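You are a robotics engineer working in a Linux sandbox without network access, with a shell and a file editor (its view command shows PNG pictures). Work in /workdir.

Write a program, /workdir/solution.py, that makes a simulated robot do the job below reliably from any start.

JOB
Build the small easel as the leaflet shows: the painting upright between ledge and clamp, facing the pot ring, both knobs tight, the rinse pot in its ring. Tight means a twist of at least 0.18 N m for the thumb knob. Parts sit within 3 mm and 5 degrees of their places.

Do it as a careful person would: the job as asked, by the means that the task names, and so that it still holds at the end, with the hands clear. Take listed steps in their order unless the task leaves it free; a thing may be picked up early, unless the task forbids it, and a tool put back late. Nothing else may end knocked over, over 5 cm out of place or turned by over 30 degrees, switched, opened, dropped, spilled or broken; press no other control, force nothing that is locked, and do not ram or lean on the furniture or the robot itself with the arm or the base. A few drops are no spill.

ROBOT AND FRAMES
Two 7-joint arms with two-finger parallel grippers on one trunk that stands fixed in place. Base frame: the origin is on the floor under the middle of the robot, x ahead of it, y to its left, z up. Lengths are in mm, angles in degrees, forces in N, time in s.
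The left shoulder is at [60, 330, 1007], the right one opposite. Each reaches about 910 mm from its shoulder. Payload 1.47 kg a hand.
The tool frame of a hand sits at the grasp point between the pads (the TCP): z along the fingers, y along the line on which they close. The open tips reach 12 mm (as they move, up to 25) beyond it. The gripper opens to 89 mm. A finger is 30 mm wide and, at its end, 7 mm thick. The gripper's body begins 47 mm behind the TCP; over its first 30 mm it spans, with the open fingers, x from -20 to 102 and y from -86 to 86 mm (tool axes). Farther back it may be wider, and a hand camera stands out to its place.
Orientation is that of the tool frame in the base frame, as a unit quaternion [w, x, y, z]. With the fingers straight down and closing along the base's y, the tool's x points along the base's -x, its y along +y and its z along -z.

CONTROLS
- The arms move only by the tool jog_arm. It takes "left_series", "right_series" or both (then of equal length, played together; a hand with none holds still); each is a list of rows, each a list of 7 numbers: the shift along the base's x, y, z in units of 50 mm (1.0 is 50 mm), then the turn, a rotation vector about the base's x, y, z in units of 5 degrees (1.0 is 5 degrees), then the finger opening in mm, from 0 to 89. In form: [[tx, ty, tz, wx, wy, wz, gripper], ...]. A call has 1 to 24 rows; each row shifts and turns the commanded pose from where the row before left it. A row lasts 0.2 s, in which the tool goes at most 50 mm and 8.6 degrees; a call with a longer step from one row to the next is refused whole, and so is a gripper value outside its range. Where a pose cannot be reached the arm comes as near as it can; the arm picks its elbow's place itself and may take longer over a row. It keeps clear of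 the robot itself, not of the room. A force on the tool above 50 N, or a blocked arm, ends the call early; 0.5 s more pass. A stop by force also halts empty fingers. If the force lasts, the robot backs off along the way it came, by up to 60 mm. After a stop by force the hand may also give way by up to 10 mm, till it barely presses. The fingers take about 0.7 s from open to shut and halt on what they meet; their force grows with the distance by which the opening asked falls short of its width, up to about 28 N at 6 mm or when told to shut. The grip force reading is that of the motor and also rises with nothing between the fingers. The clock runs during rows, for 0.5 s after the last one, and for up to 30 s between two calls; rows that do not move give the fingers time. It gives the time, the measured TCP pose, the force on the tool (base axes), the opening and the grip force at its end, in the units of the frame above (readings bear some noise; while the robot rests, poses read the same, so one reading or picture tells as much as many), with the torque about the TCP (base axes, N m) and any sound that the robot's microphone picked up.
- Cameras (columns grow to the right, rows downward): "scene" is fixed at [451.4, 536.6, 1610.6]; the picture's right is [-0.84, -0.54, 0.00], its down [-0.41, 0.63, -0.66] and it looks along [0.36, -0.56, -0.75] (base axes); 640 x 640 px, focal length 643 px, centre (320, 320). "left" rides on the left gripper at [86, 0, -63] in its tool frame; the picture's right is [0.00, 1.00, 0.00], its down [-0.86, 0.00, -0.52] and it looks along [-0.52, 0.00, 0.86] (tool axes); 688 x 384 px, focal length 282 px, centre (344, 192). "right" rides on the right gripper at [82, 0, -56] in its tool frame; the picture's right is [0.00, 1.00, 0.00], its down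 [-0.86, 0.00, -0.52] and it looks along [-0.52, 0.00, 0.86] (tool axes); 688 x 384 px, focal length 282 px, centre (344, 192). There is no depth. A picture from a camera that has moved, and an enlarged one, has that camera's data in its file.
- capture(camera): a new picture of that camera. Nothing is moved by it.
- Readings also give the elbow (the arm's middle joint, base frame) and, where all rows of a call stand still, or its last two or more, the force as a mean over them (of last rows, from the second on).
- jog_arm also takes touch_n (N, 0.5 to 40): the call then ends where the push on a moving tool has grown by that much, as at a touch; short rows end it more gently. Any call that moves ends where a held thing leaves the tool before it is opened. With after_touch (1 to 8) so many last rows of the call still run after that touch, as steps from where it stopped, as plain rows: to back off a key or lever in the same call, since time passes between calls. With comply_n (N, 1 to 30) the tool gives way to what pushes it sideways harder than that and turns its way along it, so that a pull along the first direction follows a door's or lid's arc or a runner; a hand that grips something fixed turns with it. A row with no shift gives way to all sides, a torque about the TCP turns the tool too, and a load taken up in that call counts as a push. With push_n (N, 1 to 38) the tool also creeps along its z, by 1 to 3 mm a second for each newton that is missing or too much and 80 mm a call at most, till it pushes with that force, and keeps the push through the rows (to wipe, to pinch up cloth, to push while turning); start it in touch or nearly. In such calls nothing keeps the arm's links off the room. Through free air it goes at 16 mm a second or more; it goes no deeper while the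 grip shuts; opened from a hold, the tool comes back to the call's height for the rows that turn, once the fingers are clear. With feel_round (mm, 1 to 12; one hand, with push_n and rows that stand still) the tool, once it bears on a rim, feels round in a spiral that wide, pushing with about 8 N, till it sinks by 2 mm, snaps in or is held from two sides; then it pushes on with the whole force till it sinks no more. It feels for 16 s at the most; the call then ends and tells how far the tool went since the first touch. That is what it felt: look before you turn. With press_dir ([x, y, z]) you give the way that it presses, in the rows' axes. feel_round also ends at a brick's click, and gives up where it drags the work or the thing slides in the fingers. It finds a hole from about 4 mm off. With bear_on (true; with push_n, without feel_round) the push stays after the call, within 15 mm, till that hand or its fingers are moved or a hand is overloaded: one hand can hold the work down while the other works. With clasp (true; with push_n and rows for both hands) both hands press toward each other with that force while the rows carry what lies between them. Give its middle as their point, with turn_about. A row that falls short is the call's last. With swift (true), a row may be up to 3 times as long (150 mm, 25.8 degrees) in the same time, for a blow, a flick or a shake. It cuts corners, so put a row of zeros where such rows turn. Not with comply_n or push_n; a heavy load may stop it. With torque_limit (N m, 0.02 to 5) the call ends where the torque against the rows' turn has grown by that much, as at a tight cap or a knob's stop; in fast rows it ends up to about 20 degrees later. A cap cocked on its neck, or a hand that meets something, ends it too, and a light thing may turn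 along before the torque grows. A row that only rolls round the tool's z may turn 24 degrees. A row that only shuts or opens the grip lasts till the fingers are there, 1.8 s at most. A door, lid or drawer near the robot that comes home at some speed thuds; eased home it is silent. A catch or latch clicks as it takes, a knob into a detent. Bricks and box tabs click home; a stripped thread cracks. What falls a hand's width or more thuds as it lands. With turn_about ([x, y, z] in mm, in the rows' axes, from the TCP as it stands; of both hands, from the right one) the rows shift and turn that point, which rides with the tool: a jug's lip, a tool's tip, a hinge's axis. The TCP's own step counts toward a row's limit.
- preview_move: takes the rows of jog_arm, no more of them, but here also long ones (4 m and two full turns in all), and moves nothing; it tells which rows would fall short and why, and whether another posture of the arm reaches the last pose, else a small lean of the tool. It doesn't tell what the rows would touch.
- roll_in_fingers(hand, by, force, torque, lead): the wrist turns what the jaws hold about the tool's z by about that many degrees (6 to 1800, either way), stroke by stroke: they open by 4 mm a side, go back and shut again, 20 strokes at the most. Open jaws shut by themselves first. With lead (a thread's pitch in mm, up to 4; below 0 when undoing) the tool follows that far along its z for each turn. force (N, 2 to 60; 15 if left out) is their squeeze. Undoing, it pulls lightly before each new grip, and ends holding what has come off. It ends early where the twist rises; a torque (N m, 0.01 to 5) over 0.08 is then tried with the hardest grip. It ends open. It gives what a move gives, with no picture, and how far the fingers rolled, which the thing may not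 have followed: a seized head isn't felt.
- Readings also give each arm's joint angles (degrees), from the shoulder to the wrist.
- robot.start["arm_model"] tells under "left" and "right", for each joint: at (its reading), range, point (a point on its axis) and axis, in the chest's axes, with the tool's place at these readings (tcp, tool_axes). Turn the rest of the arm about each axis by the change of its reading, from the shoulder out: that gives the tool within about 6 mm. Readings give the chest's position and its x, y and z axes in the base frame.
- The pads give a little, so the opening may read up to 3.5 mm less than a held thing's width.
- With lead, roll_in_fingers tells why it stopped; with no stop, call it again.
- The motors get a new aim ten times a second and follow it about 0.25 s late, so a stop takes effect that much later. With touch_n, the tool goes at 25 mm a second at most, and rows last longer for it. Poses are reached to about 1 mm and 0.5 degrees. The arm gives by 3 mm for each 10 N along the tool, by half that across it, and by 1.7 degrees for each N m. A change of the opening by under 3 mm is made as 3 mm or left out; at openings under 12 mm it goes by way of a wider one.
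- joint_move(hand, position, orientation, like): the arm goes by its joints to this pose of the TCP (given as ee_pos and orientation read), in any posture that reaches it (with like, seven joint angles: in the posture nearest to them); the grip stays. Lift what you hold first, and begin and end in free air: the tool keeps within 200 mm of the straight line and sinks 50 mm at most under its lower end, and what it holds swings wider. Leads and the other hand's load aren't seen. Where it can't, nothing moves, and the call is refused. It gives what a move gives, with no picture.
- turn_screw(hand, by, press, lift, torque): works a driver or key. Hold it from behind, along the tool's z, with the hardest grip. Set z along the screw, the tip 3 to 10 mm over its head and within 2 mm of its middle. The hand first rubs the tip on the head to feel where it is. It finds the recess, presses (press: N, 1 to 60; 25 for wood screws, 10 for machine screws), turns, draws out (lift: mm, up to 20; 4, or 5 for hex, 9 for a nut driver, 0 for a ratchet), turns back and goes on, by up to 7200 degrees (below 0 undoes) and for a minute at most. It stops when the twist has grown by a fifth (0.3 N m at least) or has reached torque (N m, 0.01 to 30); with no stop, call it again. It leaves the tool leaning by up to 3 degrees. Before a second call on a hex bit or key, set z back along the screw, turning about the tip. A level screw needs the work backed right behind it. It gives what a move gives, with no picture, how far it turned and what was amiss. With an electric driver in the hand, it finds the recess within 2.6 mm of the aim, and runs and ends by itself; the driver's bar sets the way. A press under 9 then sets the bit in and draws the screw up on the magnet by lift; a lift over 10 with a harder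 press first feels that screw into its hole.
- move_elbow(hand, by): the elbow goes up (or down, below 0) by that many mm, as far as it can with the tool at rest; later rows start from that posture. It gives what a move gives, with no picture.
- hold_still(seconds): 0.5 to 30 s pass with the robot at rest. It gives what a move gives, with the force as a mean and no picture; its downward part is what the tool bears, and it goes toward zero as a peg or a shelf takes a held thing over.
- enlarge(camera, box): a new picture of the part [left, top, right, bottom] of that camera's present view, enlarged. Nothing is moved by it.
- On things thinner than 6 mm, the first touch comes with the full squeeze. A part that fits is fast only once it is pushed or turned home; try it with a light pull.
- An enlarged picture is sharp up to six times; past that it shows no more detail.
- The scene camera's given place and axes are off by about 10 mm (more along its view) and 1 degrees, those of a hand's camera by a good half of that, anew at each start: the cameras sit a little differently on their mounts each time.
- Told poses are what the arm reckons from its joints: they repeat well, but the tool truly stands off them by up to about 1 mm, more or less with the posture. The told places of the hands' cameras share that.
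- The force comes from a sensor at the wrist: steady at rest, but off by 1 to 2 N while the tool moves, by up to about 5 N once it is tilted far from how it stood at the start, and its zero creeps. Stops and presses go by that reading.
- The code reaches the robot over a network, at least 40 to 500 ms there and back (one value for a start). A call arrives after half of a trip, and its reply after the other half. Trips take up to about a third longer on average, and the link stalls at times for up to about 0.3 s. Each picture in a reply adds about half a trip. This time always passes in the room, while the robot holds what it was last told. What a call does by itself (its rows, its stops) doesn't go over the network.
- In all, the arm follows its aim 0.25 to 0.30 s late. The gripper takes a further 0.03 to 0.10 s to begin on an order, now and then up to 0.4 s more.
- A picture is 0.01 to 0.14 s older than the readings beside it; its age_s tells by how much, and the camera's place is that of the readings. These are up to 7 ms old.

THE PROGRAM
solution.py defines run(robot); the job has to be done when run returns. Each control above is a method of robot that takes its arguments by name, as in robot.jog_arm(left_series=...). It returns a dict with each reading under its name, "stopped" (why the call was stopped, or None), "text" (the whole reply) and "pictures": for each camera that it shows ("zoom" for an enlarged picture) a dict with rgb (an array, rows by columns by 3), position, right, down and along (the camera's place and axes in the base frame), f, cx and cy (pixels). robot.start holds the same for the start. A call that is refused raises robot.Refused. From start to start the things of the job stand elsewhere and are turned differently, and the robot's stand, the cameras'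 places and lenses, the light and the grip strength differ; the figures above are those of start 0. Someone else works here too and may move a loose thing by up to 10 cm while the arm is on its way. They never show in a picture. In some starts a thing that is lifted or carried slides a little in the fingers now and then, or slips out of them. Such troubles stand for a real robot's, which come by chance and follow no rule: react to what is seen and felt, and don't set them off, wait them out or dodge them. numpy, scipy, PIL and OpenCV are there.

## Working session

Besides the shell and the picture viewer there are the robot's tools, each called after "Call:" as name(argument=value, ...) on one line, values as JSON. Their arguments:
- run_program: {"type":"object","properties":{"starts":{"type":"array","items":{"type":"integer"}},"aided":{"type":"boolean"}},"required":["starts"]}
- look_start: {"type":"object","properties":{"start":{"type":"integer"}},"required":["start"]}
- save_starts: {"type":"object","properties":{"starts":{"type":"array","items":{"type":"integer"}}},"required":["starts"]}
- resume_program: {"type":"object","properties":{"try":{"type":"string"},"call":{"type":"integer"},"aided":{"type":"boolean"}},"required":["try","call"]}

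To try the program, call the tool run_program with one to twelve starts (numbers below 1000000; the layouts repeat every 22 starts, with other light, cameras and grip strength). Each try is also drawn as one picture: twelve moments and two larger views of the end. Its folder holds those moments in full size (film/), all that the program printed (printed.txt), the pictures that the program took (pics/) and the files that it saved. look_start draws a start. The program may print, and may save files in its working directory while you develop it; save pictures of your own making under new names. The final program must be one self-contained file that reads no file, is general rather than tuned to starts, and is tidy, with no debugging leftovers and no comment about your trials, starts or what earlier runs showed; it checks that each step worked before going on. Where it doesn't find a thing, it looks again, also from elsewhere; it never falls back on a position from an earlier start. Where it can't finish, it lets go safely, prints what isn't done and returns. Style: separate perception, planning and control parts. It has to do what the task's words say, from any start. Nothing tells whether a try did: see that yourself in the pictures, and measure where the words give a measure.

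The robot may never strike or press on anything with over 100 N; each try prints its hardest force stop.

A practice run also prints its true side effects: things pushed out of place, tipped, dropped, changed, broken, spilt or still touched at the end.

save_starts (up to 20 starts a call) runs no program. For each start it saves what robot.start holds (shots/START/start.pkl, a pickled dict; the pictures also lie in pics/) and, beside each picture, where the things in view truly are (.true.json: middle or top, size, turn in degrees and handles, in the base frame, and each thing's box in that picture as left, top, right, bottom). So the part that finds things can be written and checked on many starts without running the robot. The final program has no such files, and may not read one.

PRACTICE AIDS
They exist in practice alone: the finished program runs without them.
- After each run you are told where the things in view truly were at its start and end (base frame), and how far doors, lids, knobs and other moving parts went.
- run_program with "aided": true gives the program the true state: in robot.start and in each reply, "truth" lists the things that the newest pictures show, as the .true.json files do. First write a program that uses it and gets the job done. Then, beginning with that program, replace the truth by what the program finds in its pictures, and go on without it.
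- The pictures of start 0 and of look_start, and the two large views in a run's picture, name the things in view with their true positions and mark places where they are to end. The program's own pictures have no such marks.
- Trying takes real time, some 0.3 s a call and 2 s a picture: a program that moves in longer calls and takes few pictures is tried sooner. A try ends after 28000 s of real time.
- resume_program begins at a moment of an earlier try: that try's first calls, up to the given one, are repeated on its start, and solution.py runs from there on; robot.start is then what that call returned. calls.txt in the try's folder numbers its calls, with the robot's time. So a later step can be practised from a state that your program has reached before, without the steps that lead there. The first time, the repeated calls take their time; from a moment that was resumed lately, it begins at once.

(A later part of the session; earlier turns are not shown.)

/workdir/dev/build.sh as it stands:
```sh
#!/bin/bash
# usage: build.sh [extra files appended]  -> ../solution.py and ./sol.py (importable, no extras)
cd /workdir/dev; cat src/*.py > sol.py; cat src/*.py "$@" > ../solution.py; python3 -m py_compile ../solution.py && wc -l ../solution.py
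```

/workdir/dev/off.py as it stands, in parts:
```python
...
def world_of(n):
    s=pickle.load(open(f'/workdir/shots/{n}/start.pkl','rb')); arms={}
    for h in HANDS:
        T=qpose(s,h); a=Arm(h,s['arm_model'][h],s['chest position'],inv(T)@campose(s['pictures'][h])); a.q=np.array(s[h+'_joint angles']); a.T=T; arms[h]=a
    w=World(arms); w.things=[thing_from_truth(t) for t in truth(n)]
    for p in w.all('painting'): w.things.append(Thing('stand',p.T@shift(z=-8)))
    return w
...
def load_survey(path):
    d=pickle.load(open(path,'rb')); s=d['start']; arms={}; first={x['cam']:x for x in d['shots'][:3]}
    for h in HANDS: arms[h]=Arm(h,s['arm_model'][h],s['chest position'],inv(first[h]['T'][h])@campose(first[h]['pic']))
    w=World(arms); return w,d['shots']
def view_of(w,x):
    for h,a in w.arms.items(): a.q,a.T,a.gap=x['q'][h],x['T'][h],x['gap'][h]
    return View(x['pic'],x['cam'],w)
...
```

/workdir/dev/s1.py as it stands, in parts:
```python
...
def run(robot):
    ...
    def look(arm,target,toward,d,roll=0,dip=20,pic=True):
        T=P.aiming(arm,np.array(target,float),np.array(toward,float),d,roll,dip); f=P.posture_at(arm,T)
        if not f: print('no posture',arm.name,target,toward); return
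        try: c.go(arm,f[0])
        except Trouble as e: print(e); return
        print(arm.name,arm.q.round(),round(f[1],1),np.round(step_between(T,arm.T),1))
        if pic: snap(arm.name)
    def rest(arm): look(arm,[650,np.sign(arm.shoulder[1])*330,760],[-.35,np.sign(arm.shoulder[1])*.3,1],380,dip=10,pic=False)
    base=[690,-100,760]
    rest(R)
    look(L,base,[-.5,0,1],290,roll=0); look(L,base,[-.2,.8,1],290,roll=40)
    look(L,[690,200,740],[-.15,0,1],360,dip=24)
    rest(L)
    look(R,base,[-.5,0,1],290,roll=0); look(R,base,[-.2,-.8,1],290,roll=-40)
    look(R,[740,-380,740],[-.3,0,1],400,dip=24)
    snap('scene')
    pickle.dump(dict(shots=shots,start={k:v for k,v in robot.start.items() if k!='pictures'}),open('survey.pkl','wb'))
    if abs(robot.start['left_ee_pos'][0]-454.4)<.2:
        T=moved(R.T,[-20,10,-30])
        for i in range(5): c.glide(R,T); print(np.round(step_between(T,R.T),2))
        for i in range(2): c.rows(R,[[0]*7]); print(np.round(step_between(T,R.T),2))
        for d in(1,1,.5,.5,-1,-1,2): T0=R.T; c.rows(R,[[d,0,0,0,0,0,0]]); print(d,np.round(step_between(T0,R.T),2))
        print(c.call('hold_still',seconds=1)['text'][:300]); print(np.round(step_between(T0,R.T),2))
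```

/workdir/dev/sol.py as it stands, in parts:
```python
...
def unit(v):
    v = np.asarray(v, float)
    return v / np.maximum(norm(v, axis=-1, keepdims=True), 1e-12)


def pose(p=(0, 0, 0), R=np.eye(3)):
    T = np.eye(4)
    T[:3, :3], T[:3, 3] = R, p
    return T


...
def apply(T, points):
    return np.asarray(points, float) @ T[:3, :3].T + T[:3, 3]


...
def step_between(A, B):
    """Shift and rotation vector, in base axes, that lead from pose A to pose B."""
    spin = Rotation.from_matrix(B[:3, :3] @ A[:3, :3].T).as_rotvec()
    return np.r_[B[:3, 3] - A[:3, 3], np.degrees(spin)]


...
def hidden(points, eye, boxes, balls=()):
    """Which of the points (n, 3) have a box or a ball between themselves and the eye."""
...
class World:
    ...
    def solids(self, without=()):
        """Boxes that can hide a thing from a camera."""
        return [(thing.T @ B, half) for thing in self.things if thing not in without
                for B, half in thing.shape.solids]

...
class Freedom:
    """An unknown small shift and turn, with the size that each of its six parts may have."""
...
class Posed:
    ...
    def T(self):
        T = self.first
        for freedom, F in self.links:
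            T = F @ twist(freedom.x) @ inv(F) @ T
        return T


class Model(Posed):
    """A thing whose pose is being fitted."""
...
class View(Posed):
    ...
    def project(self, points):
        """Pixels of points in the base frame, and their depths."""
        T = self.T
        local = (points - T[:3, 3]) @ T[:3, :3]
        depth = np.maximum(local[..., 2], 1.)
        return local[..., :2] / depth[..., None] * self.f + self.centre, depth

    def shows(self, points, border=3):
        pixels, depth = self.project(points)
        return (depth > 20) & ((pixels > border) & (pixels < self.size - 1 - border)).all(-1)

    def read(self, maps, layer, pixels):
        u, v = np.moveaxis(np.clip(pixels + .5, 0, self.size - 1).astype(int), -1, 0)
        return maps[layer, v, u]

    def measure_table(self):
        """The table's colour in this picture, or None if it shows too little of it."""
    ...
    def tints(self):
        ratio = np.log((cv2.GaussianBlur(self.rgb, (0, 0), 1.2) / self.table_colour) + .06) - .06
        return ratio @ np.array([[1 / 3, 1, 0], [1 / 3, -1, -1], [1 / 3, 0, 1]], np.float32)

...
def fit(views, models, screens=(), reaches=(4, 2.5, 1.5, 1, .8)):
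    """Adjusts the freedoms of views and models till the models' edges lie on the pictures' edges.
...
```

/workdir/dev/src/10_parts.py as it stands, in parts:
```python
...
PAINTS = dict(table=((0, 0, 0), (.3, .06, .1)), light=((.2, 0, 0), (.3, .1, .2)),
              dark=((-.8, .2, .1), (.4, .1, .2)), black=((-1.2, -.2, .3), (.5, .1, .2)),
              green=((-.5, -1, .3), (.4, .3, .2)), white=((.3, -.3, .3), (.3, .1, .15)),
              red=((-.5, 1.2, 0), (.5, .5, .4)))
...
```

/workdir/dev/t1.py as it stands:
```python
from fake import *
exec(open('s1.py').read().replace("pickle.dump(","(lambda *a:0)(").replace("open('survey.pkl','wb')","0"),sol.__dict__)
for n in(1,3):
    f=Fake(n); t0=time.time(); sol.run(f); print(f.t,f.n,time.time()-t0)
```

View /workdir/pics/a.png

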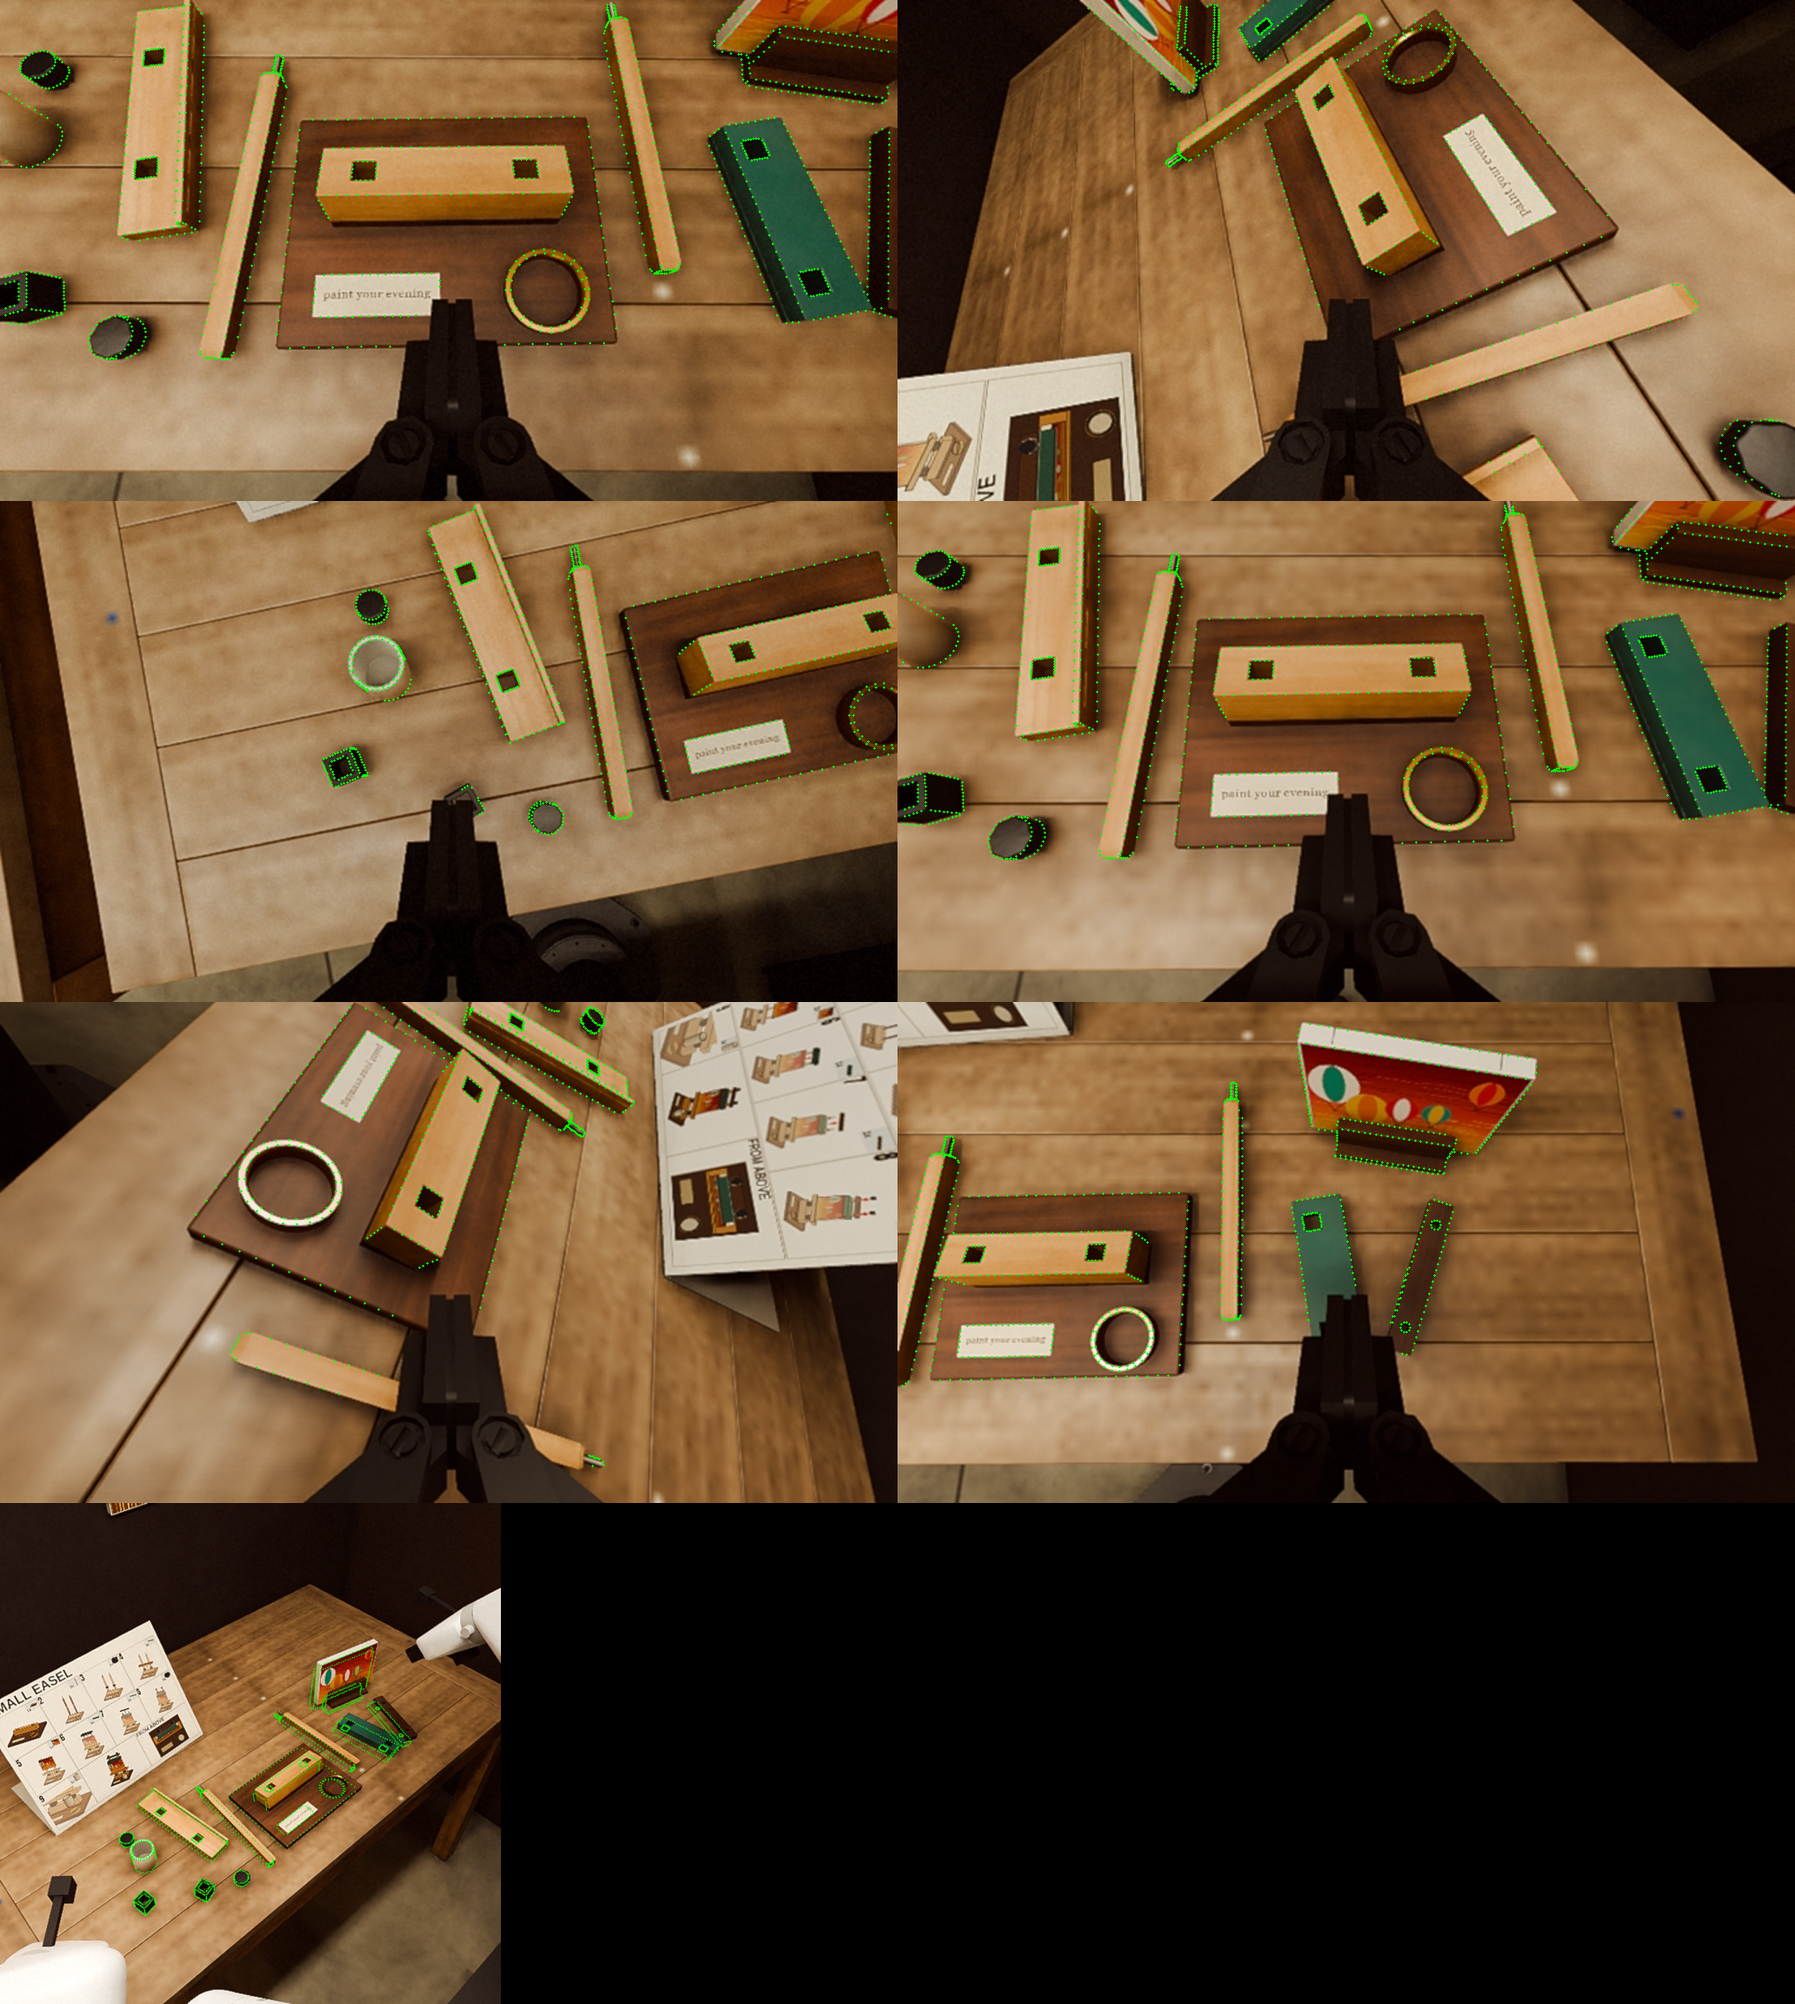

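```bash
cd /workdir/dev; python3 - <<'E'
s=open('s1.py').read()
a=s.index("    if abs(robot.start['left_ee_pos']")
s=s[:a]
s=s.replace("        print(arm.name,arm.q.round(),round(f[1],1),np.round(step_between(T,arm.T),1))\n","")
s=s.replace("    look(L,base,[-.5,0,1],290,roll=0); look(L,base,[-.2,.8,1],290,roll=40)\n    look(L,[690,200,740],[-.15,0,1],360,dip=24)\n",
"    look(L,[720,220,740],[-.45,0,1],420,dip=20); look(L,base,[-.3,.8,1],300,roll=25); look(L,base,[-.6,0,1],300,roll=-45)\n")
s=s.replace("    look(R,base,[-.5,0,1],290,roll=0); look(R,base,[-.2,-.8,1],290,roll=-40)\n    look(R,[740,-380,740],[-.3,0,1],400,dip=24)\n",
"    look(R,base,[-.6,0,1],300,roll=45); look(R,base,[-.3,-.8,1],300,roll=-25); look(R,[740,-340,740],[-.4,0,1],430,dip=18)\n")
s=s.replace("    rest(R)\n","    look(R,[720,-300,740],[-.6,-.5,1],470,dip=15)\n").replace("    rest(L)\n","    look(L,[720,120,740],[-.6,.7,1],470,dip=15)\n")
open('s1.py','w').write(s)
E
./build.sh s1.py; python3 t1.py; cat > v2.py <<'E'
from off import *
acc={k:[] for k in PAINTS}
for n in (0,1,2):
    w,shots=load_survey(f'/workdir/runs/008_start{n}/survey.pkl')
    w.things=world_of(n).things
    views=[view_of(w,x) for x in shots if x['cam']!='scene' or n==0]
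    lens={c:Freedom(8,8,12,1,1,1) for c in w.lens_errors}
    for v in views: v.links=[(lens[v.camera],v.told)]
    ms=[Model(t,(Freedom(.5,.5,.01,0,0,.5),pose(t.middle))) for t in w.things]
    fit(views,ms,reaches=(25,18,12,8,6,4,3,2))
    for v in views:
        v.table_colour=v.measure_table()
        if v.table_colour is None: continue
        ti=v.tints()[None]; eye=v.T[:3,3]; sol_=w.solids()
        for t in w.things:
            S=t.shape.skin; P=apply(t.T,S[:,:3]); N=S[:,3:6]@t.T[:3,:3].T
            ok=((unit(eye-P)*N).sum(1)>.3)&v.shows(P)&~hidden(P,eye,sol_+v.boxes,v.balls)
            for c,k,nz in zip(v.read(ti,0,v.project(P[ok])[0]),S[ok,6],N[ok,2]): acc[list(PAINTS)[int(k)]].append(np.r_[c,nz])
        P=np.mgrid[500:850:20,-550:450:20,740:741].reshape(3,-1).T; ok=v.shows(P)&~hidden(P,eye,[(T,h+5) for T,h in sol_]+v.boxes,v.balls)
        acc['table']+=[np.r_[c,1] for c in v.read(ti,0,v.project(P[ok])[0])]
np.set_printoptions(precision=2)
for k,a in acc.items():
    a=np.array(a)
    for name,b in(('top',a[a[:,3]>.5]),('side',a[a[:,3]<=.5])):
        if len(b): print(k,name,len(b),np.percentile(b[:,:3],[5,25,50,75,95],axis=0).T.tolist().__repr__()[:0],*np.percentile(b[:,:3],[5,25,50,75,95],axis=0).T)
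E
python3 v2.py
```

```text
1222 ../solution.py
no posture right [720, -300, 740] [-0.6, -0.5, 1]
no posture left [690, -100, 760] [-0.6, 0, 1]
23.56048227363583 17 0.44539856910705566
no posture right [720, -300, 740] [-0.6, -0.5, 1]
no posture left [690, -100, 760] [-0.6, 0, 1]
no posture left [720, 120, 740] [-0.6, 0.7, 1]
21.223308548079586 15 0.3350062370300293
table top 8214  [-0.38 -0.17 -0.03  0.1   0.27] [-0.12 -0.05  0.01  0.05  0.1 ] [-0.17 -0.08 -0.01  0.08  0.2 ]
light top 749  [-0.    0.18  0.25  0.32  0.38] [-0.09 -0.06 -0.03 -0.    0.06] [-0.1  -0.02  0.04  0.11  0.17]
light side 366  [-1.77 -1.56 -1.26 -1.02 -0.46] [0.19 0.28 0.33 0.42 0.49] [-1.77 -1.38 -1.22 -1.01 -0.68]
dark top 326  [-1.24 -0.98 -0.72 -0.52 -0.22] [0.1  0.19 0.27 0.32 0.39] [-0.48 -0.3  -0.2  -0.06  0.05]
dark side 107  [-2.05 -1.88 -1.78 -1.67 -1.55] [0.4  0.47 0.5  0.52 0.58] [-0.62 -0.52 -0.47 -0.4  -0.29]
black top 355  [-2.03 -1.35 -1.14 -0.91 -0.45] [-0.1  -0.01  0.04  0.09  0.19] [-0.05  0.06  0.14  0.21  0.27]
black side 203  [-2.39 -2.2  -2.06 -1.79 -1.18] [0.14 0.27 0.36 0.42 0.47] [-0.27 -0.17 -0.1  -0.04  0.05]
green top 163  [-1.04 -0.64 -0.56 -0.49 -0.33] [-1.15 -1.05 -0.94 -0.81 -0.54] [0.11 0.14 0.17 0.19 0.21]
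green side 69  [-1.66 -1.55 -1.51 -1.37 -1.09] [-0.51 -0.43 -0.35 -0.28 -0.09] [-0.2  -0.05  0.02  0.03  0.07]
white top 276  [-0.43 -0.11  0.35  0.53  0.58] [-0.27 -0.23 -0.17 -0.12 -0.06] [0.06 0.16 0.25 0.32 0.41]
white side 51  [-0.44 -0.26 -0.2  -0.02  0.21] [-0.17 -0.06  0.02  0.05  0.11] [-0.25 -0.09 -0.01  0.08  0.25]
red side 90  [-2.   -1.86 -1.54 -0.76  0.42] [-0.28  0.8   1.59  2.15  2.33] [-1.18 -0.86 -0.11 -0.03  0.32]
```

Call:
run_program(starts=[4,5,6,7,8,9,10,11,12,13,14,15], aided=true)

```text
start 4: the program ran to its end; ended at 24 s after 16 calls; force stops 0; side effects: none; picture: runs/009_start4/film.png
truly, at the start (base frame, mm): easel base middle [655.0, -106.0, 769.0], turned -85.0 degrees; easel mast middle [670.0, 60.0, 748.0], turned -88.0 degrees; spacer block middle [542.0, 228.0, 753.0], turned -96.0 degrees; easel mast middle [702.0, -277.0, 748.0], turned -93.0 degrees; spacer block middle [645.0, 298.0, 753.0], turned -106.0 degrees; canvas ledge middle [699.0, 144.0, 750.0], turned -8.0 degrees; balloon painting middle [897.0, -445.0, 813.0], turned -71.0 degrees; canvas clamp middle [741.0, -353.0, 750.0], turned -10.0 degrees; head rail middle [626.0, -452.0, 747.0], turned 24.0 degrees; rinse pot middle [737.0, 242.0, 765.0], turned -66.0 degrees; thumb knob middle [645.0, 227.0, 749.0], turned -96.0 degrees; thumb knob middle [768.0, 319.0, 749.0], turned -98.0 degrees
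truly, at the end (base frame, mm): easel base middle [655.0, -106.0, 769.0], turned -85.0 degrees; easel mast middle [670.0, 60.0, 748.0], turned -88.0 degrees; spacer block middle [542.0, 228.0, 753.0], turned -96.0 degrees; easel mast middle [702.0, -277.0, 748.0], turned -93.0 degrees; spacer block middle [645.0, 298.0, 753.0], turned -106.0 degrees; canvas ledge middle [699.0, 144.0, 750.0], turned -8.0 degrees; balloon painting middle [897.0, -445.0, 813.0], turned -71.0 degrees; canvas clamp middle [741.0, -353.0, 750.0], turned -10.0 degrees; head rail middle [626.0, -452.0, 747.0], turned 24.0 degrees; rinse pot middle [737.0, 242.0, 765.0], turned -66.0 degrees; thumb knob middle [645.0, 227.0, 749.0], turned -96.0 degrees; thumb knob middle [768.0, 319.0, 749.0], turned -98.0 degrees
no posture right [720, -300, 740] [-0.6, -0.5, 1]
no posture left [690, -100, 760] [-0.6, 0, 1]

start 5: the program ran to its end; ended at 27 s after 15 calls; force stops 0; side effects: none; picture: runs/009_start5/film.png
truly, at the start (base frame, mm): easel base middle [686.0, -101.0, 769.0], turned -109.0 degrees; easel mast middle [699.0, 71.0, 748.0], turned -92.0 degrees; spacer block middle [597.0, 236.0, 753.0], turned -93.0 degrees; easel mast middle [666.0, -288.0, 748.0], turned -81.0 degrees; spacer block middle [564.0, 295.0, 753.0], turned -57.0 degrees; canvas ledge middle [647.0, 141.0, 750.0], turned 3.0 degrees; balloon painting middle [786.0, -478.0, 813.0], turned -93.0 degrees; canvas clamp middle [602.0, -359.0, 750.0], turned -2.0 degrees; head rail middle [641.0, -453.0, 747.0], turned -18.0 degrees; rinse pot middle [769.0, 274.0, 765.0], turned -60.0 degrees; thumb knob middle [655.0, 215.0, 749.0], turned -101.0 degrees; thumb knob middle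 [654.0, 310.0, 749.0], turned -101.0 degrees
truly, at the end (base frame, mm): easel base middle [686.0, -101.0, 769.0], turned -109.0 degrees; easel mast middle [699.0, 71.0, 748.0], turned -92.0 degrees; spacer block middle [597.0, 236.0, 753.0], turned -93.0 degrees; easel mast middle [666.0, -288.0, 748.0], turned -81.0 degrees; spacer block middle [564.0, 295.0, 753.0], turned -57.0 degrees; canvas ledge middle [647.0, 141.0, 750.0], turned 3.0 degrees; balloon painting middle [786.0, -478.0, 813.0], turned -93.0 degrees; canvas clamp middle [602.0, -359.0, 750.0], turned -2.0 degrees; head rail middle [641.0, -453.0, 747.0], turned -18.0 degrees; rinse pot middle [769.0, 274.0, 765.0], turned -60.0 degrees; thumb knob middle [655.0, 215.0, 749.0], turned -101.0 degrees; thumb knob middle [654.0, 310.0, 749.0], turned -101.0 degrees; leaflet middle [1000.0, 159.0, 873.0], turned -98.0 degrees; canvas stand middle [786.0, -478.0, 760.0], turned -93.0 degrees
no posture right [720, -300, 740] [-0.6, -0.5, 1]
no posture left [690, -100, 760] [-0.6, 0, 1]
no posture left [720, 120, 740] [-0.6, 0.7, 1]

start 6: the program ran to its end; ended at 20 s after 12 calls; force stops 0; side effects: none; picture: runs/009_start6/film.png
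truly, at the start (base frame, mm): easel base middle [662.0, -101.0, 769.0], turned -87.0 degrees; easel mast middle [728.0, 61.0, 748.0], turned -94.0 degrees; spacer block middle [629.0, 219.0, 753.0], turned -124.0 degrees; easel mast middle [656.0, -252.0, 748.0], turned -90.0 degrees; spacer block middle [542.0, 308.0, 753.0], turned -114.0 degrees; canvas ledge middle [749.0, 140.0, 750.0], turned -8.0 degrees; balloon painting middle [809.0, -478.0, 813.0], turned -69.0 degrees; canvas clamp middle [616.0, -357.0, 750.0], turned 8.0 degrees; head rail middle [624.0, -476.0, 747.0], turned 21.0 degrees; rinse pot middle [731.0, 279.0, 765.0], turned -74.0 degrees; thumb knob middle [562.0, 117.0, 749.0], turned -118.0 degrees; thumb knob middle [769.0, 214.0, 749.0], turned -87.0 degrees; canvas stand middle [809.0, -478.0, 760.0], turned -69.0 degrees
truly, at the end (base frame, mm): easel base middle [662.0, -101.0, 769.0], turned -87.0 degrees; easel mast middle [728.0, 61.0, 748.0], turned -94.0 degrees; spacer block middle [629.0, 219.0, 753.0], turned -124.0 degrees; easel mast middle [656.0, -252.0, 748.0], turned -90.0 degrees; spacer block middle [542.0, 308.0, 753.0], turned -114.0 degrees; canvas ledge middle [749.0, 140.0, 750.0], turned -8.0 degrees; balloon painting middle [809.0, -478.0, 813.0], turned -69.0 degrees; canvas clamp middle [616.0, -357.0, 750.0], turned 8.0 degrees; head rail middle [624.0, -476.0, 747.0], turned 21.0 degrees; rinse pot middle [731.0, 279.0, 765.0], turned -74.0 degrees; thumb knob middle [562.0, 117.0, 749.0], turned -118.0 degrees; thumb knob middle [769.0, 214.0, 749.0], turned -87.0 degrees; canvas stand middle [809.0, -478.0, 760.0], turned -69.0 degrees
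no posture right [720, -300, 740] [-0.6, -0.5, 1]
no posture left [720, 120, 740] [-0.6, 0.7, 1]
no posture right [690, -100, 760] [-0.6, 0, 1]
no posture right [740, -340, 740] [-0.4, 0, 1]

start 7: the program ran to its end; ended at 30 s after 16 calls; force stops 0; side effects: none; picture: runs/009_start7/film.png
truly, at the start (base frame, mm): easel base middle [666.0, -99.0, 769.0], turned -112.0 degrees; easel mast middle [653.0, 76.0, 748.0], turned -91.0 degrees; spacer block middle [528.0, 130.0, 753.0], turned -71.0 degrees; easel mast middle [670.0, -276.0, 748.0], turned -91.0 degrees; spacer block middle [527.0, 215.0, 753.0], turned -112.0 degrees; canvas ledge middle [739.0, 159.0, 750.0], turned 2.0 degrees; balloon painting middle [866.0, -421.0, 813.0], turned -72.0 degrees; canvas clamp middle [588.0, -347.0, 750.0], turned 9.0 degrees; head rail middle [604.0, -471.0, 747.0], turned 6.0 degrees; rinse pot middle [784.0, 289.0, 765.0], turned -77.0 degrees; thumb knob middle [580.0, 145.0, 749.0], turned -106.0 degrees; thumb knob middle [720.0, 324.0, 749.0], turned -63.0 degrees
truly, at the end (base frame, mm): easel base middle [666.0, -99.0, 769.0], turned -112.0 degrees; easel mast middle [653.0, 76.0, 748.0], turned -91.0 degrees; spacer block middle [528.0, 130.0, 753.0], turned -71.0 degrees; easel mast middle [670.0, -276.0, 748.0], turned -91.0 degrees; spacer block middle [527.0, 215.0, 753.0], turned -112.0 degrees; canvas ledge middle [739.0, 159.0, 750.0], turned 2.0 degrees; balloon painting middle [866.0, -421.0, 813.0], turned -72.0 degrees; canvas clamp middle [588.0, -347.0, 750.0], turned 9.0 degrees; head rail middle [604.0, -471.0, 747.0], turned 6.0 degrees; rinse pot middle [784.0, 289.0, 765.0], turned -77.0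 degrees; thumb knob middle [580.0, 145.0, 749.0], turned -106.0 degrees; thumb knob middle [720.0, 324.0, 749.0], turned -63.0 degrees; canvas stand middle [866.0, -421.0, 760.0], turned -72.0 degrees
no posture right [720, -300, 740] [-0.6, -0.5, 1]
no posture left [690, -100, 760] [-0.6, 0, 1]

start 8: the program ran to its end; ended at 23 s after 16 calls; force stops 0; side effects: none; picture: runs/009_start8/film.png
truly, at the start (base frame, mm): easel base middle [707.0, -102.0, 769.0], turned -74.0 degrees; easel mast middle [685.0, 81.0, 748.0], turned -92.0 degrees; spacer block middle [534.0, 143.0, 753.0], turned -58.0 degrees; easel mast middle [709.0, -278.0, 748.0], turned -91.0 degrees; spacer block middle [534.0, 218.0, 753.0], turned -118.0 degrees; canvas ledge middle [735.0, 145.0, 750.0], turned 5.0 degrees; balloon painting middle [928.0, -420.0, 813.0], turned -54.0 degrees; canvas clamp middle [740.0, -355.0, 750.0], turned -15.0 degrees; head rail middle [598.0, -452.0, 747.0], turned -8.0 degrees; rinse pot middle [775.0, 272.0, 765.0], turned -67.0 degrees; thumb knob middle [657.0, 228.0, 749.0], turned -56.0 degrees; thumb knob middle [637.0, 280.0, 749.0], turned -93.0 degrees
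truly, at the end (base frame, mm): easel base middle [707.0, -102.0, 769.0], turned -74.0 degrees; easel mast middle [685.0, 81.0, 748.0], turned -92.0 degrees; spacer block middle [534.0, 143.0, 753.0], turned -58.0 degrees; easel mast middle [709.0, -278.0, 748.0], turned -91.0 degrees; spacer block middle [534.0, 218.0, 753.0], turned -118.0 degrees; canvas ledge middle [735.0, 145.0, 750.0], turned 5.0 degrees; balloon painting middle [928.0, -420.0, 813.0], turned -54.0 degrees; canvas clamp middle [740.0, -355.0, 750.0], turned -15.0 degrees; head rail middle [598.0, -452.0, 747.0], turned -8.0 degrees; rinse pot middle [775.0, 272.0, 765.0], turned -67.0 degrees; thumb knob middle [657.0, 228.0, 749.0], turned -56.0 degrees; thumb knob middle [637.0, 280.0, 749.0], turned -93.0 degrees
no posture right [720, -300, 740] [-0.6, -0.5, 1]
no posture left [690, -100, 760] [-0.6, 0, 1]

start 9: the program ran to its end; ended at 24 s after 11 calls; force stops 0; side effects: none; picture: runs/009_start9/film.png
truly, at the start (base frame, mm): easel base middle [652.0, -95.0, 769.0], turned -72.0 degrees; easel mast middle [686.0, 75.0, 748.0], turned -90.0 degrees; spacer block middle [539.0, 181.0, 753.0], turned -111.0 degrees; easel mast middle [642.0, -272.0, 748.0], turned -91.0 degrees; spacer block middle [547.0, 309.0, 753.0], turned -124.0 degrees; canvas ledge middle [694.0, 142.0, 750.0], turned -8.0 degrees; balloon painting middle [825.0, -412.0, 813.0], turned -126.0 degrees; canvas clamp middle [644.0, -352.0, 750.0], turned -9.0 degrees; head rail middle [642.0, -458.0, 747.0], turned 15.0 degrees; rinse pot middle [741.0, 250.0, 765.0], turned -75.0 degrees; thumb knob middle [666.0, 233.0, 749.0], turned -101.0 degrees; thumb knob middle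 [665.0, 320.0, 749.0], turned -100.0 degrees; canvas stand middle [825.0, -412.0, 760.0], turned -126.0 degrees
truly, at the end (base frame, mm): easel base middle [652.0, -95.0, 769.0], turned -72.0 degrees; easel mast middle [686.0, 75.0, 748.0], turned -90.0 degrees; spacer block middle [539.0, 181.0, 753.0], turned -111.0 degrees; easel mast middle [642.0, -272.0, 748.0], turned -91.0 degrees; spacer block middle [547.0, 309.0, 753.0], turned -124.0 degrees; canvas ledge middle [694.0, 142.0, 750.0], turned -8.0 degrees; balloon painting middle [825.0, -412.0, 813.0], turned -126.0 degrees; canvas clamp middle [644.0, -352.0, 750.0], turned -9.0 degrees; head rail middle [642.0, -458.0, 747.0], turned 15.0 degrees; rinse pot middle [741.0, 250.0, 765.0], turned -75.0 degrees; thumb knob middle [666.0, 233.0, 749.0], turned -101.0 degrees; thumb knob middle [665.0, 320.0, 749.0], turned -100.0 degrees; canvas stand middle [825.0, -412.0, 760.0], turned -126.0 degrees
no posture right [720, -300, 740] [-0.6, -0.5, 1]
no posture left [720, 120, 740] [-0.6, 0.7, 1]
no posture right [690, -100, 760] [-0.6, 0, 1]
no posture right [740, -340, 740] [-0.4, 0, 1]

start 10: the program ran to its end; ended at 17 s after 12 calls; force stops 0; side effects: none; picture: runs/009_start10/film.png
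truly, at the start (base frame, mm): easel base middle [660.0, -86.0, 769.0], turned -92.0 degrees; easel mast middle [669.0, 81.0, 748.0], turned -88.0 degrees; spacer block middle [565.0, 152.0, 753.0], turned -112.0 degrees; easel mast middle [633.0, -255.0, 748.0], turned -96.0 degrees; spacer block middle [594.0, 323.0, 753.0], turned -100.0 degrees; canvas ledge middle [792.0, 147.0, 750.0], turned 5.0 degrees; balloon painting middle [830.0, -393.0, 813.0], turned -61.0 degrees; canvas clamp middle [653.0, -347.0, 750.0], turned -12.0 degrees; head rail middle [613.0, -460.0, 747.0], turned -28.0 degrees; rinse pot middle [758.0, 246.0, 765.0], turned -62.0 degrees; thumb knob middle [642.0, 222.0, 749.0], turned -77.0 degrees; thumb knob middle [726.0, 330.0, 749.0], turned -110.0 degrees
truly, at the end (base frame, mm): easel base middle [660.0, -86.0, 769.0], turned -92.0 degrees; easel mast middle [669.0, 81.0, 748.0], turned -88.0 degrees; spacer block middle [565.0, 152.0, 753.0], turned -112.0 degrees; easel mast middle [633.0, -255.0, 748.0], turned -96.0 degrees; spacer block middle [594.0, 323.0, 753.0], turned -100.0 degrees; canvas ledge middle [792.0, 147.0, 750.0], turned 5.0 degrees; balloon painting middle [830.0, -393.0, 813.0], turned -61.0 degrees; canvas clamp middle [653.0, -347.0, 750.0], turned -12.0 degrees; head rail middle [613.0, -460.0, 747.0], turned -28.0 degrees; rinse pot middle [758.0, 246.0, 765.0], turned -62.0 degrees; thumb knob middle [642.0, 222.0, 749.0], turned -77.0 degrees; thumb knob middle [726.0, 330.0, 749.0], turned -110.0 degrees; canvas stand middle [830.0, -393.0, 760.0], turned -61.0 degrees
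no posture right [720, -300, 740] [-0.6, -0.5, 1]
no posture left [720, 120, 740] [-0.6, 0.7, 1]
no posture right [690, -100, 760] [-0.6, 0, 1]
no posture right [740, -340, 740] [-0.4, 0, 1]

start 11: the program ran to its end; ended at 24 s after 14 calls; force stops 0; side effects: none; picture: runs/009_start11/film.png
truly, at the start (base frame, mm): easel base middle [729.0, -106.0, 769.0], turned -74.0 degrees; easel mast middle [733.0, 67.0, 748.0], turned -93.0 degrees; spacer block middle [527.0, 139.0, 753.0], turned -105.0 degrees; easel mast middle [671.0, -280.0, 748.0], turned -92.0 degrees; spacer block middle [617.0, 229.0, 753.0], turned -72.0 degrees; canvas ledge middle [754.0, 148.0, 750.0], turned -5.0 degrees; balloon painting middle [907.0, -341.0, 813.0], turned -129.0 degrees; canvas clamp middle [587.0, -343.0, 750.0], turned 5.0 degrees; head rail middle [745.0, -476.0, 747.0], turned -27.0 degrees; rinse pot middle [733.0, 286.0, 765.0], turned -104.0 degrees; thumb knob middle [675.0, 220.0, 749.0], turned -83.0 degrees; thumb knob middle [647.0, 304.0, 749.0], turned -119.0 degrees
truly, at the end (base frame, mm): easel base middle [729.0, -106.0, 769.0], turned -74.0 degrees; easel mast middle [733.0, 67.0, 748.0], turned -93.0 degrees; easel mast middle [671.0, -280.0, 748.0], turned -92.0 degrees; spacer block middle [617.0, 229.0, 753.0], turned -72.0 degrees; canvas ledge middle [754.0, 148.0, 750.0], turned -5.0 degrees; balloon painting middle [907.0, -341.0, 813.0], turned -129.0 degrees; canvas clamp middle [587.0, -343.0, 750.0], turned 5.0 degrees; head rail middle [745.0, -476.0, 747.0], turned -27.0 degrees; rinse pot middle [733.0, 286.0, 765.0], turned -104.0 degrees; thumb knob middle [675.0, 220.0, 749.0], turned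 -83.0 degrees; thumb knob middle [647.0, 304.0, 749.0], turned -119.0 degrees; leaflet middle [991.0, 129.0, 873.0], turned -91.0 degrees
no posture right [720, -300, 740] [-0.6, -0.5, 1]
no posture left [690, -100, 760] [-0.6, 0, 1]
no posture left [720, 120, 740] [-0.6, 0.7, 1]

start 12: the program ran to its end; ended at 28 s after 16 calls; force stops 0; side effects: none; picture: runs/009_start12/film.png
truly, at the start (base frame, mm): easel base middle [716.0, -80.0, 769.0], turned -92.0 degrees; easel mast middle [703.0, 79.0, 748.0], turned -89.0 degrees; spacer block middle [525.0, 189.0, 753.0], turned -103.0 degrees; easel mast middle [660.0, -271.0, 748.0], turned -92.0 degrees; spacer block middle [572.0, 276.0, 753.0], turned -72.0 degrees; canvas ledge middle [747.0, 145.0, 750.0], turned 3.0 degrees; balloon painting middle [832.0, -435.0, 813.0], turned -63.0 degrees; canvas clamp middle [629.0, -348.0, 750.0], turned 0.0 degrees; head rail middle [618.0, -465.0, 747.0], turned 26.0 degrees; rinse pot middle [773.0, 286.0, 765.0], turned -111.0 degrees; thumb knob middle [601.0, 144.0, 749.0], turned -100.0 degrees; thumb knob middle [642.0, 236.0, 749.0], turned -56.0 degrees
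truly, at the end (base frame, mm): easel base middle [716.0, -80.0, 769.0], turned -92.0 degrees; easel mast middle [703.0, 79.0, 748.0], turned -89.0 degrees; spacer block middle [525.0, 189.0, 753.0], turned -103.0 degrees; easel mast middle [660.0, -271.0, 748.0], turned -92.0 degrees; spacer block middle [572.0, 276.0, 753.0], turned -72.0 degrees; canvas ledge middle [747.0, 145.0, 750.0], turned 3.0 degrees; balloon painting middle [832.0, -435.0, 813.0], turned -63.0 degrees; canvas clamp middle [629.0, -348.0, 750.0], turned 0.0 degrees; head rail middle [618.0, -465.0, 747.0], turned 26.0 degrees; rinse pot middle [773.0, 286.0, 765.0], turned -111.0 degrees; thumb knob middle [601.0, 144.0, 749.0], turned -100.0 degrees; thumb knob middle [642.0, 236.0, 749.0], turned -56.0 degrees; canvas stand middle [832.0, -435.0, 760.0], turned -63.0 degrees
no posture right [720, -300, 740] [-0.6, -0.5, 1]
no posture left [690, -100, 760] [-0.6, 0, 1]

start 13: the program ran to its end; ended at 31 s after 17 calls; force stops 0; side effects: none; picture: runs/009_start13/film.png
truly, at the start (base frame, mm): easel base middle [650.0, -84.0, 769.0], turned -81.0 degrees; easel mast middle [686.0, 75.0, 748.0], turned -90.0 degrees; spacer block middle [590.0, 223.0, 753.0], turned -78.0 degrees; easel mast middle [687.0, -245.0, 748.0], turned -91.0 degrees; spacer block middle [538.0, 240.0, 753.0], turned -107.0 degrees; canvas ledge middle [640.0, 145.0, 750.0], turned -8.0 degrees; balloon painting middle [866.0, -461.0, 813.0], turned -59.0 degrees; canvas clamp middle [648.0, -337.0, 750.0], turned -6.0 degrees; head rail middle [600.0, -464.0, 747.0], turned 1.0 degrees; rinse pot middle [761.0, 246.0, 765.0], turned -128.0 degrees; thumb knob middle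 [650.0, 233.0, 749.0], turned -91.0 degrees; thumb knob middle [801.0, 150.0, 749.0], turned -104.0 degrees
truly, at the end (base frame, mm): easel base middle [650.0, -84.0, 769.0], turned -81.0 degrees; easel mast middle [686.0, 75.0, 748.0], turned -90.0 degrees; spacer block middle [590.0, 223.0, 753.0], turned -78.0 degrees; easel mast middle [687.0, -245.0, 748.0], turned -91.0 degrees; spacer block middle [538.0, 240.0, 753.0], turned -107.0 degrees; canvas ledge middle [640.0, 145.0, 750.0], turned -8.0 degrees; balloon painting middle [866.0, -461.0, 813.0], turned -59.0 degrees; canvas clamp middle [648.0, -337.0, 750.0], turned -6.0 degrees; head rail middle [600.0, -464.0, 747.0], turned 1.0 degrees; rinse pot middle [761.0, 246.0, 765.0], turned -128.0 degrees; thumb knob middle [650.0, 233.0, 749.0], turned -91.0 degrees; thumb knob middle [801.0, 150.0, 749.0], turned -104.0 degrees; canvas stand middle [866.0, -461.0, 760.0], turned -59.0 degrees
no posture right [720, -300, 740] [-0.6, -0.5, 1]
no posture left [690, -100, 760] [-0.6, 0, 1]

start 14: the program ran to its end; ended at 20 s after 10 calls; force stops 0; side effects: none; picture: runs/009_start14/film.png
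truly, at the start (base frame, mm): easel base middle [736.0, -107.0, 769.0], turned -94.0 degrees; easel mast middle [720.0, 59.0, 748.0], turned -92.0 degrees; spacer block middle [554.0, 221.0, 753.0], turned -106.0 degrees; easel mast middle [655.0, -273.0, 748.0], turned -89.0 degrees; spacer block middle [593.0, 333.0, 753.0], turned -116.0 degrees; canvas ledge middle [657.0, 127.0, 750.0], turned -1.0 degrees; balloon painting middle [888.0, -336.0, 813.0], turned -103.0 degrees; canvas clamp middle [630.0, -342.0, 750.0], turned 0.0 degrees; head rail middle [645.0, -447.0, 747.0], turned 32.0 degrees; rinse pot middle [758.0, 249.0, 765.0], turned -64.0 degrees; thumb knob middle [648.0, 203.0, 749.0], turned -98.0 degrees; thumb knob middle [649.0, 269.0, 749.0], turned -71.0 degrees
truly, at the end (base frame, mm): easel base middle [736.0, -107.0, 769.0], turned -94.0 degrees; easel mast middle [720.0, 59.0, 748.0], turned -92.0 degrees; spacer block middle [554.0, 221.0, 753.0], turned -106.0 degrees; easel mast middle [655.0, -273.0, 748.0], turned -89.0 degrees; spacer block middle [593.0, 333.0, 753.0], turned -116.0 degrees; canvas ledge middle [657.0, 127.0, 750.0], turned -1.0 degrees; balloon painting middle [888.0, -336.0, 813.0], turned -103.0 degrees; canvas clamp middle [630.0, -342.0, 750.0], turned 0.0 degrees; head rail middle [645.0, -447.0, 747.0], turned 32.0 degrees; rinse pot middle [758.0, 249.0, 765.0], turned -64.0 degrees; thumb knob middle [648.0, 203.0, 749.0], turned -98.0 degrees; thumb knob middle [649.0, 269.0, 749.0], turned -71.0 degrees; canvas stand middle [888.0, -336.0, 760.0], turned -103.0 degrees
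no posture right [720, -300, 740] [-0.6, -0.5, 1]
no posture left [720, 120, 740] [-0.6, 0.7, 1]
no posture right [690, -100, 760] [-0.6, 0, 1]
no posture right [740, -340, 740] [-0.4, 0, 1]

start 15: the program ran to its end; ended at 26 s after 16 calls; force stops 0; side effects: none; picture: runs/009_start15/film.png
truly, at the start (base frame, mm): easel base middle [653.0, -103.0, 769.0], turned -91.0 degrees; easel mast middle [668.0, 74.0, 748.0], turned -99.0 degrees; spacer block middle [593.0, 236.0, 753.0], turned -85.0 degrees; easel mast middle [726.0, -265.0, 748.0], turned -88.0 degrees; spacer block middle [533.0, 286.0, 753.0], turned -118.0 degrees; canvas ledge middle [627.0, 152.0, 750.0], turned -1.0 degrees; balloon painting middle [830.0, -395.0, 813.0], turned -63.0 degrees; canvas clamp middle [601.0, -349.0, 750.0], turned 8.0 degrees; head rail middle [596.0, -448.0, 747.0], turned -22.0 degrees; rinse pot middle [753.0, 222.0, 765.0], turned -79.0 degrees; thumb knob middle [657.0, 216.0, 749.0], turned -92.0 degrees; thumb knob middle [680.0, 314.0, 749.0], turned -71.0 degrees
truly, at the end (base frame, mm): easel base middle [653.0, -103.0, 769.0], turned -91.0 degrees; easel mast middle [668.0, 74.0, 748.0], turned -99.0 degrees; spacer block middle [593.0, 236.0, 753.0], turned -85.0 degrees; easel mast middle [726.0, -265.0, 748.0], turned -88.0 degrees; spacer block middle [533.0, 286.0, 753.0], turned -118.0 degrees; canvas ledge middle [627.0, 152.0, 750.0], turned -1.0 degrees; balloon painting middle [830.0, -395.0, 813.0], turned -63.0 degrees; canvas clamp middle [601.0, -349.0, 750.0], turned 8.0 degrees; head rail middle [596.0, -448.0, 747.0], turned -22.0 degrees; rinse pot middle [753.0, 222.0, 765.0], turned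 -79.0 degrees; thumb knob middle [657.0, 216.0, 749.0], turned -92.0 degrees; thumb knob middle [680.0, 314.0, 749.0], turned -71.0 degrees; canvas stand middle [830.0, -395.0, 760.0], turned -63.0 degrees
no posture right [720, -300, 740] [-0.6, -0.5, 1]
no posture left [690, -100, 760] [-0.6, 0, 1]
```

```bash
ls /workdir/runs
```

```text
002_start0
003_start3
004_start0
005_start0
006_start0
007_start0
007_start16
007_start18
008_start0
008_start1
008_start2
008_start3
009_start10
009_start11
009_start12
009_start13
009_start14
009_start15
009_start4
009_start5
009_start6
009_start7
009_start8
009_start9
```

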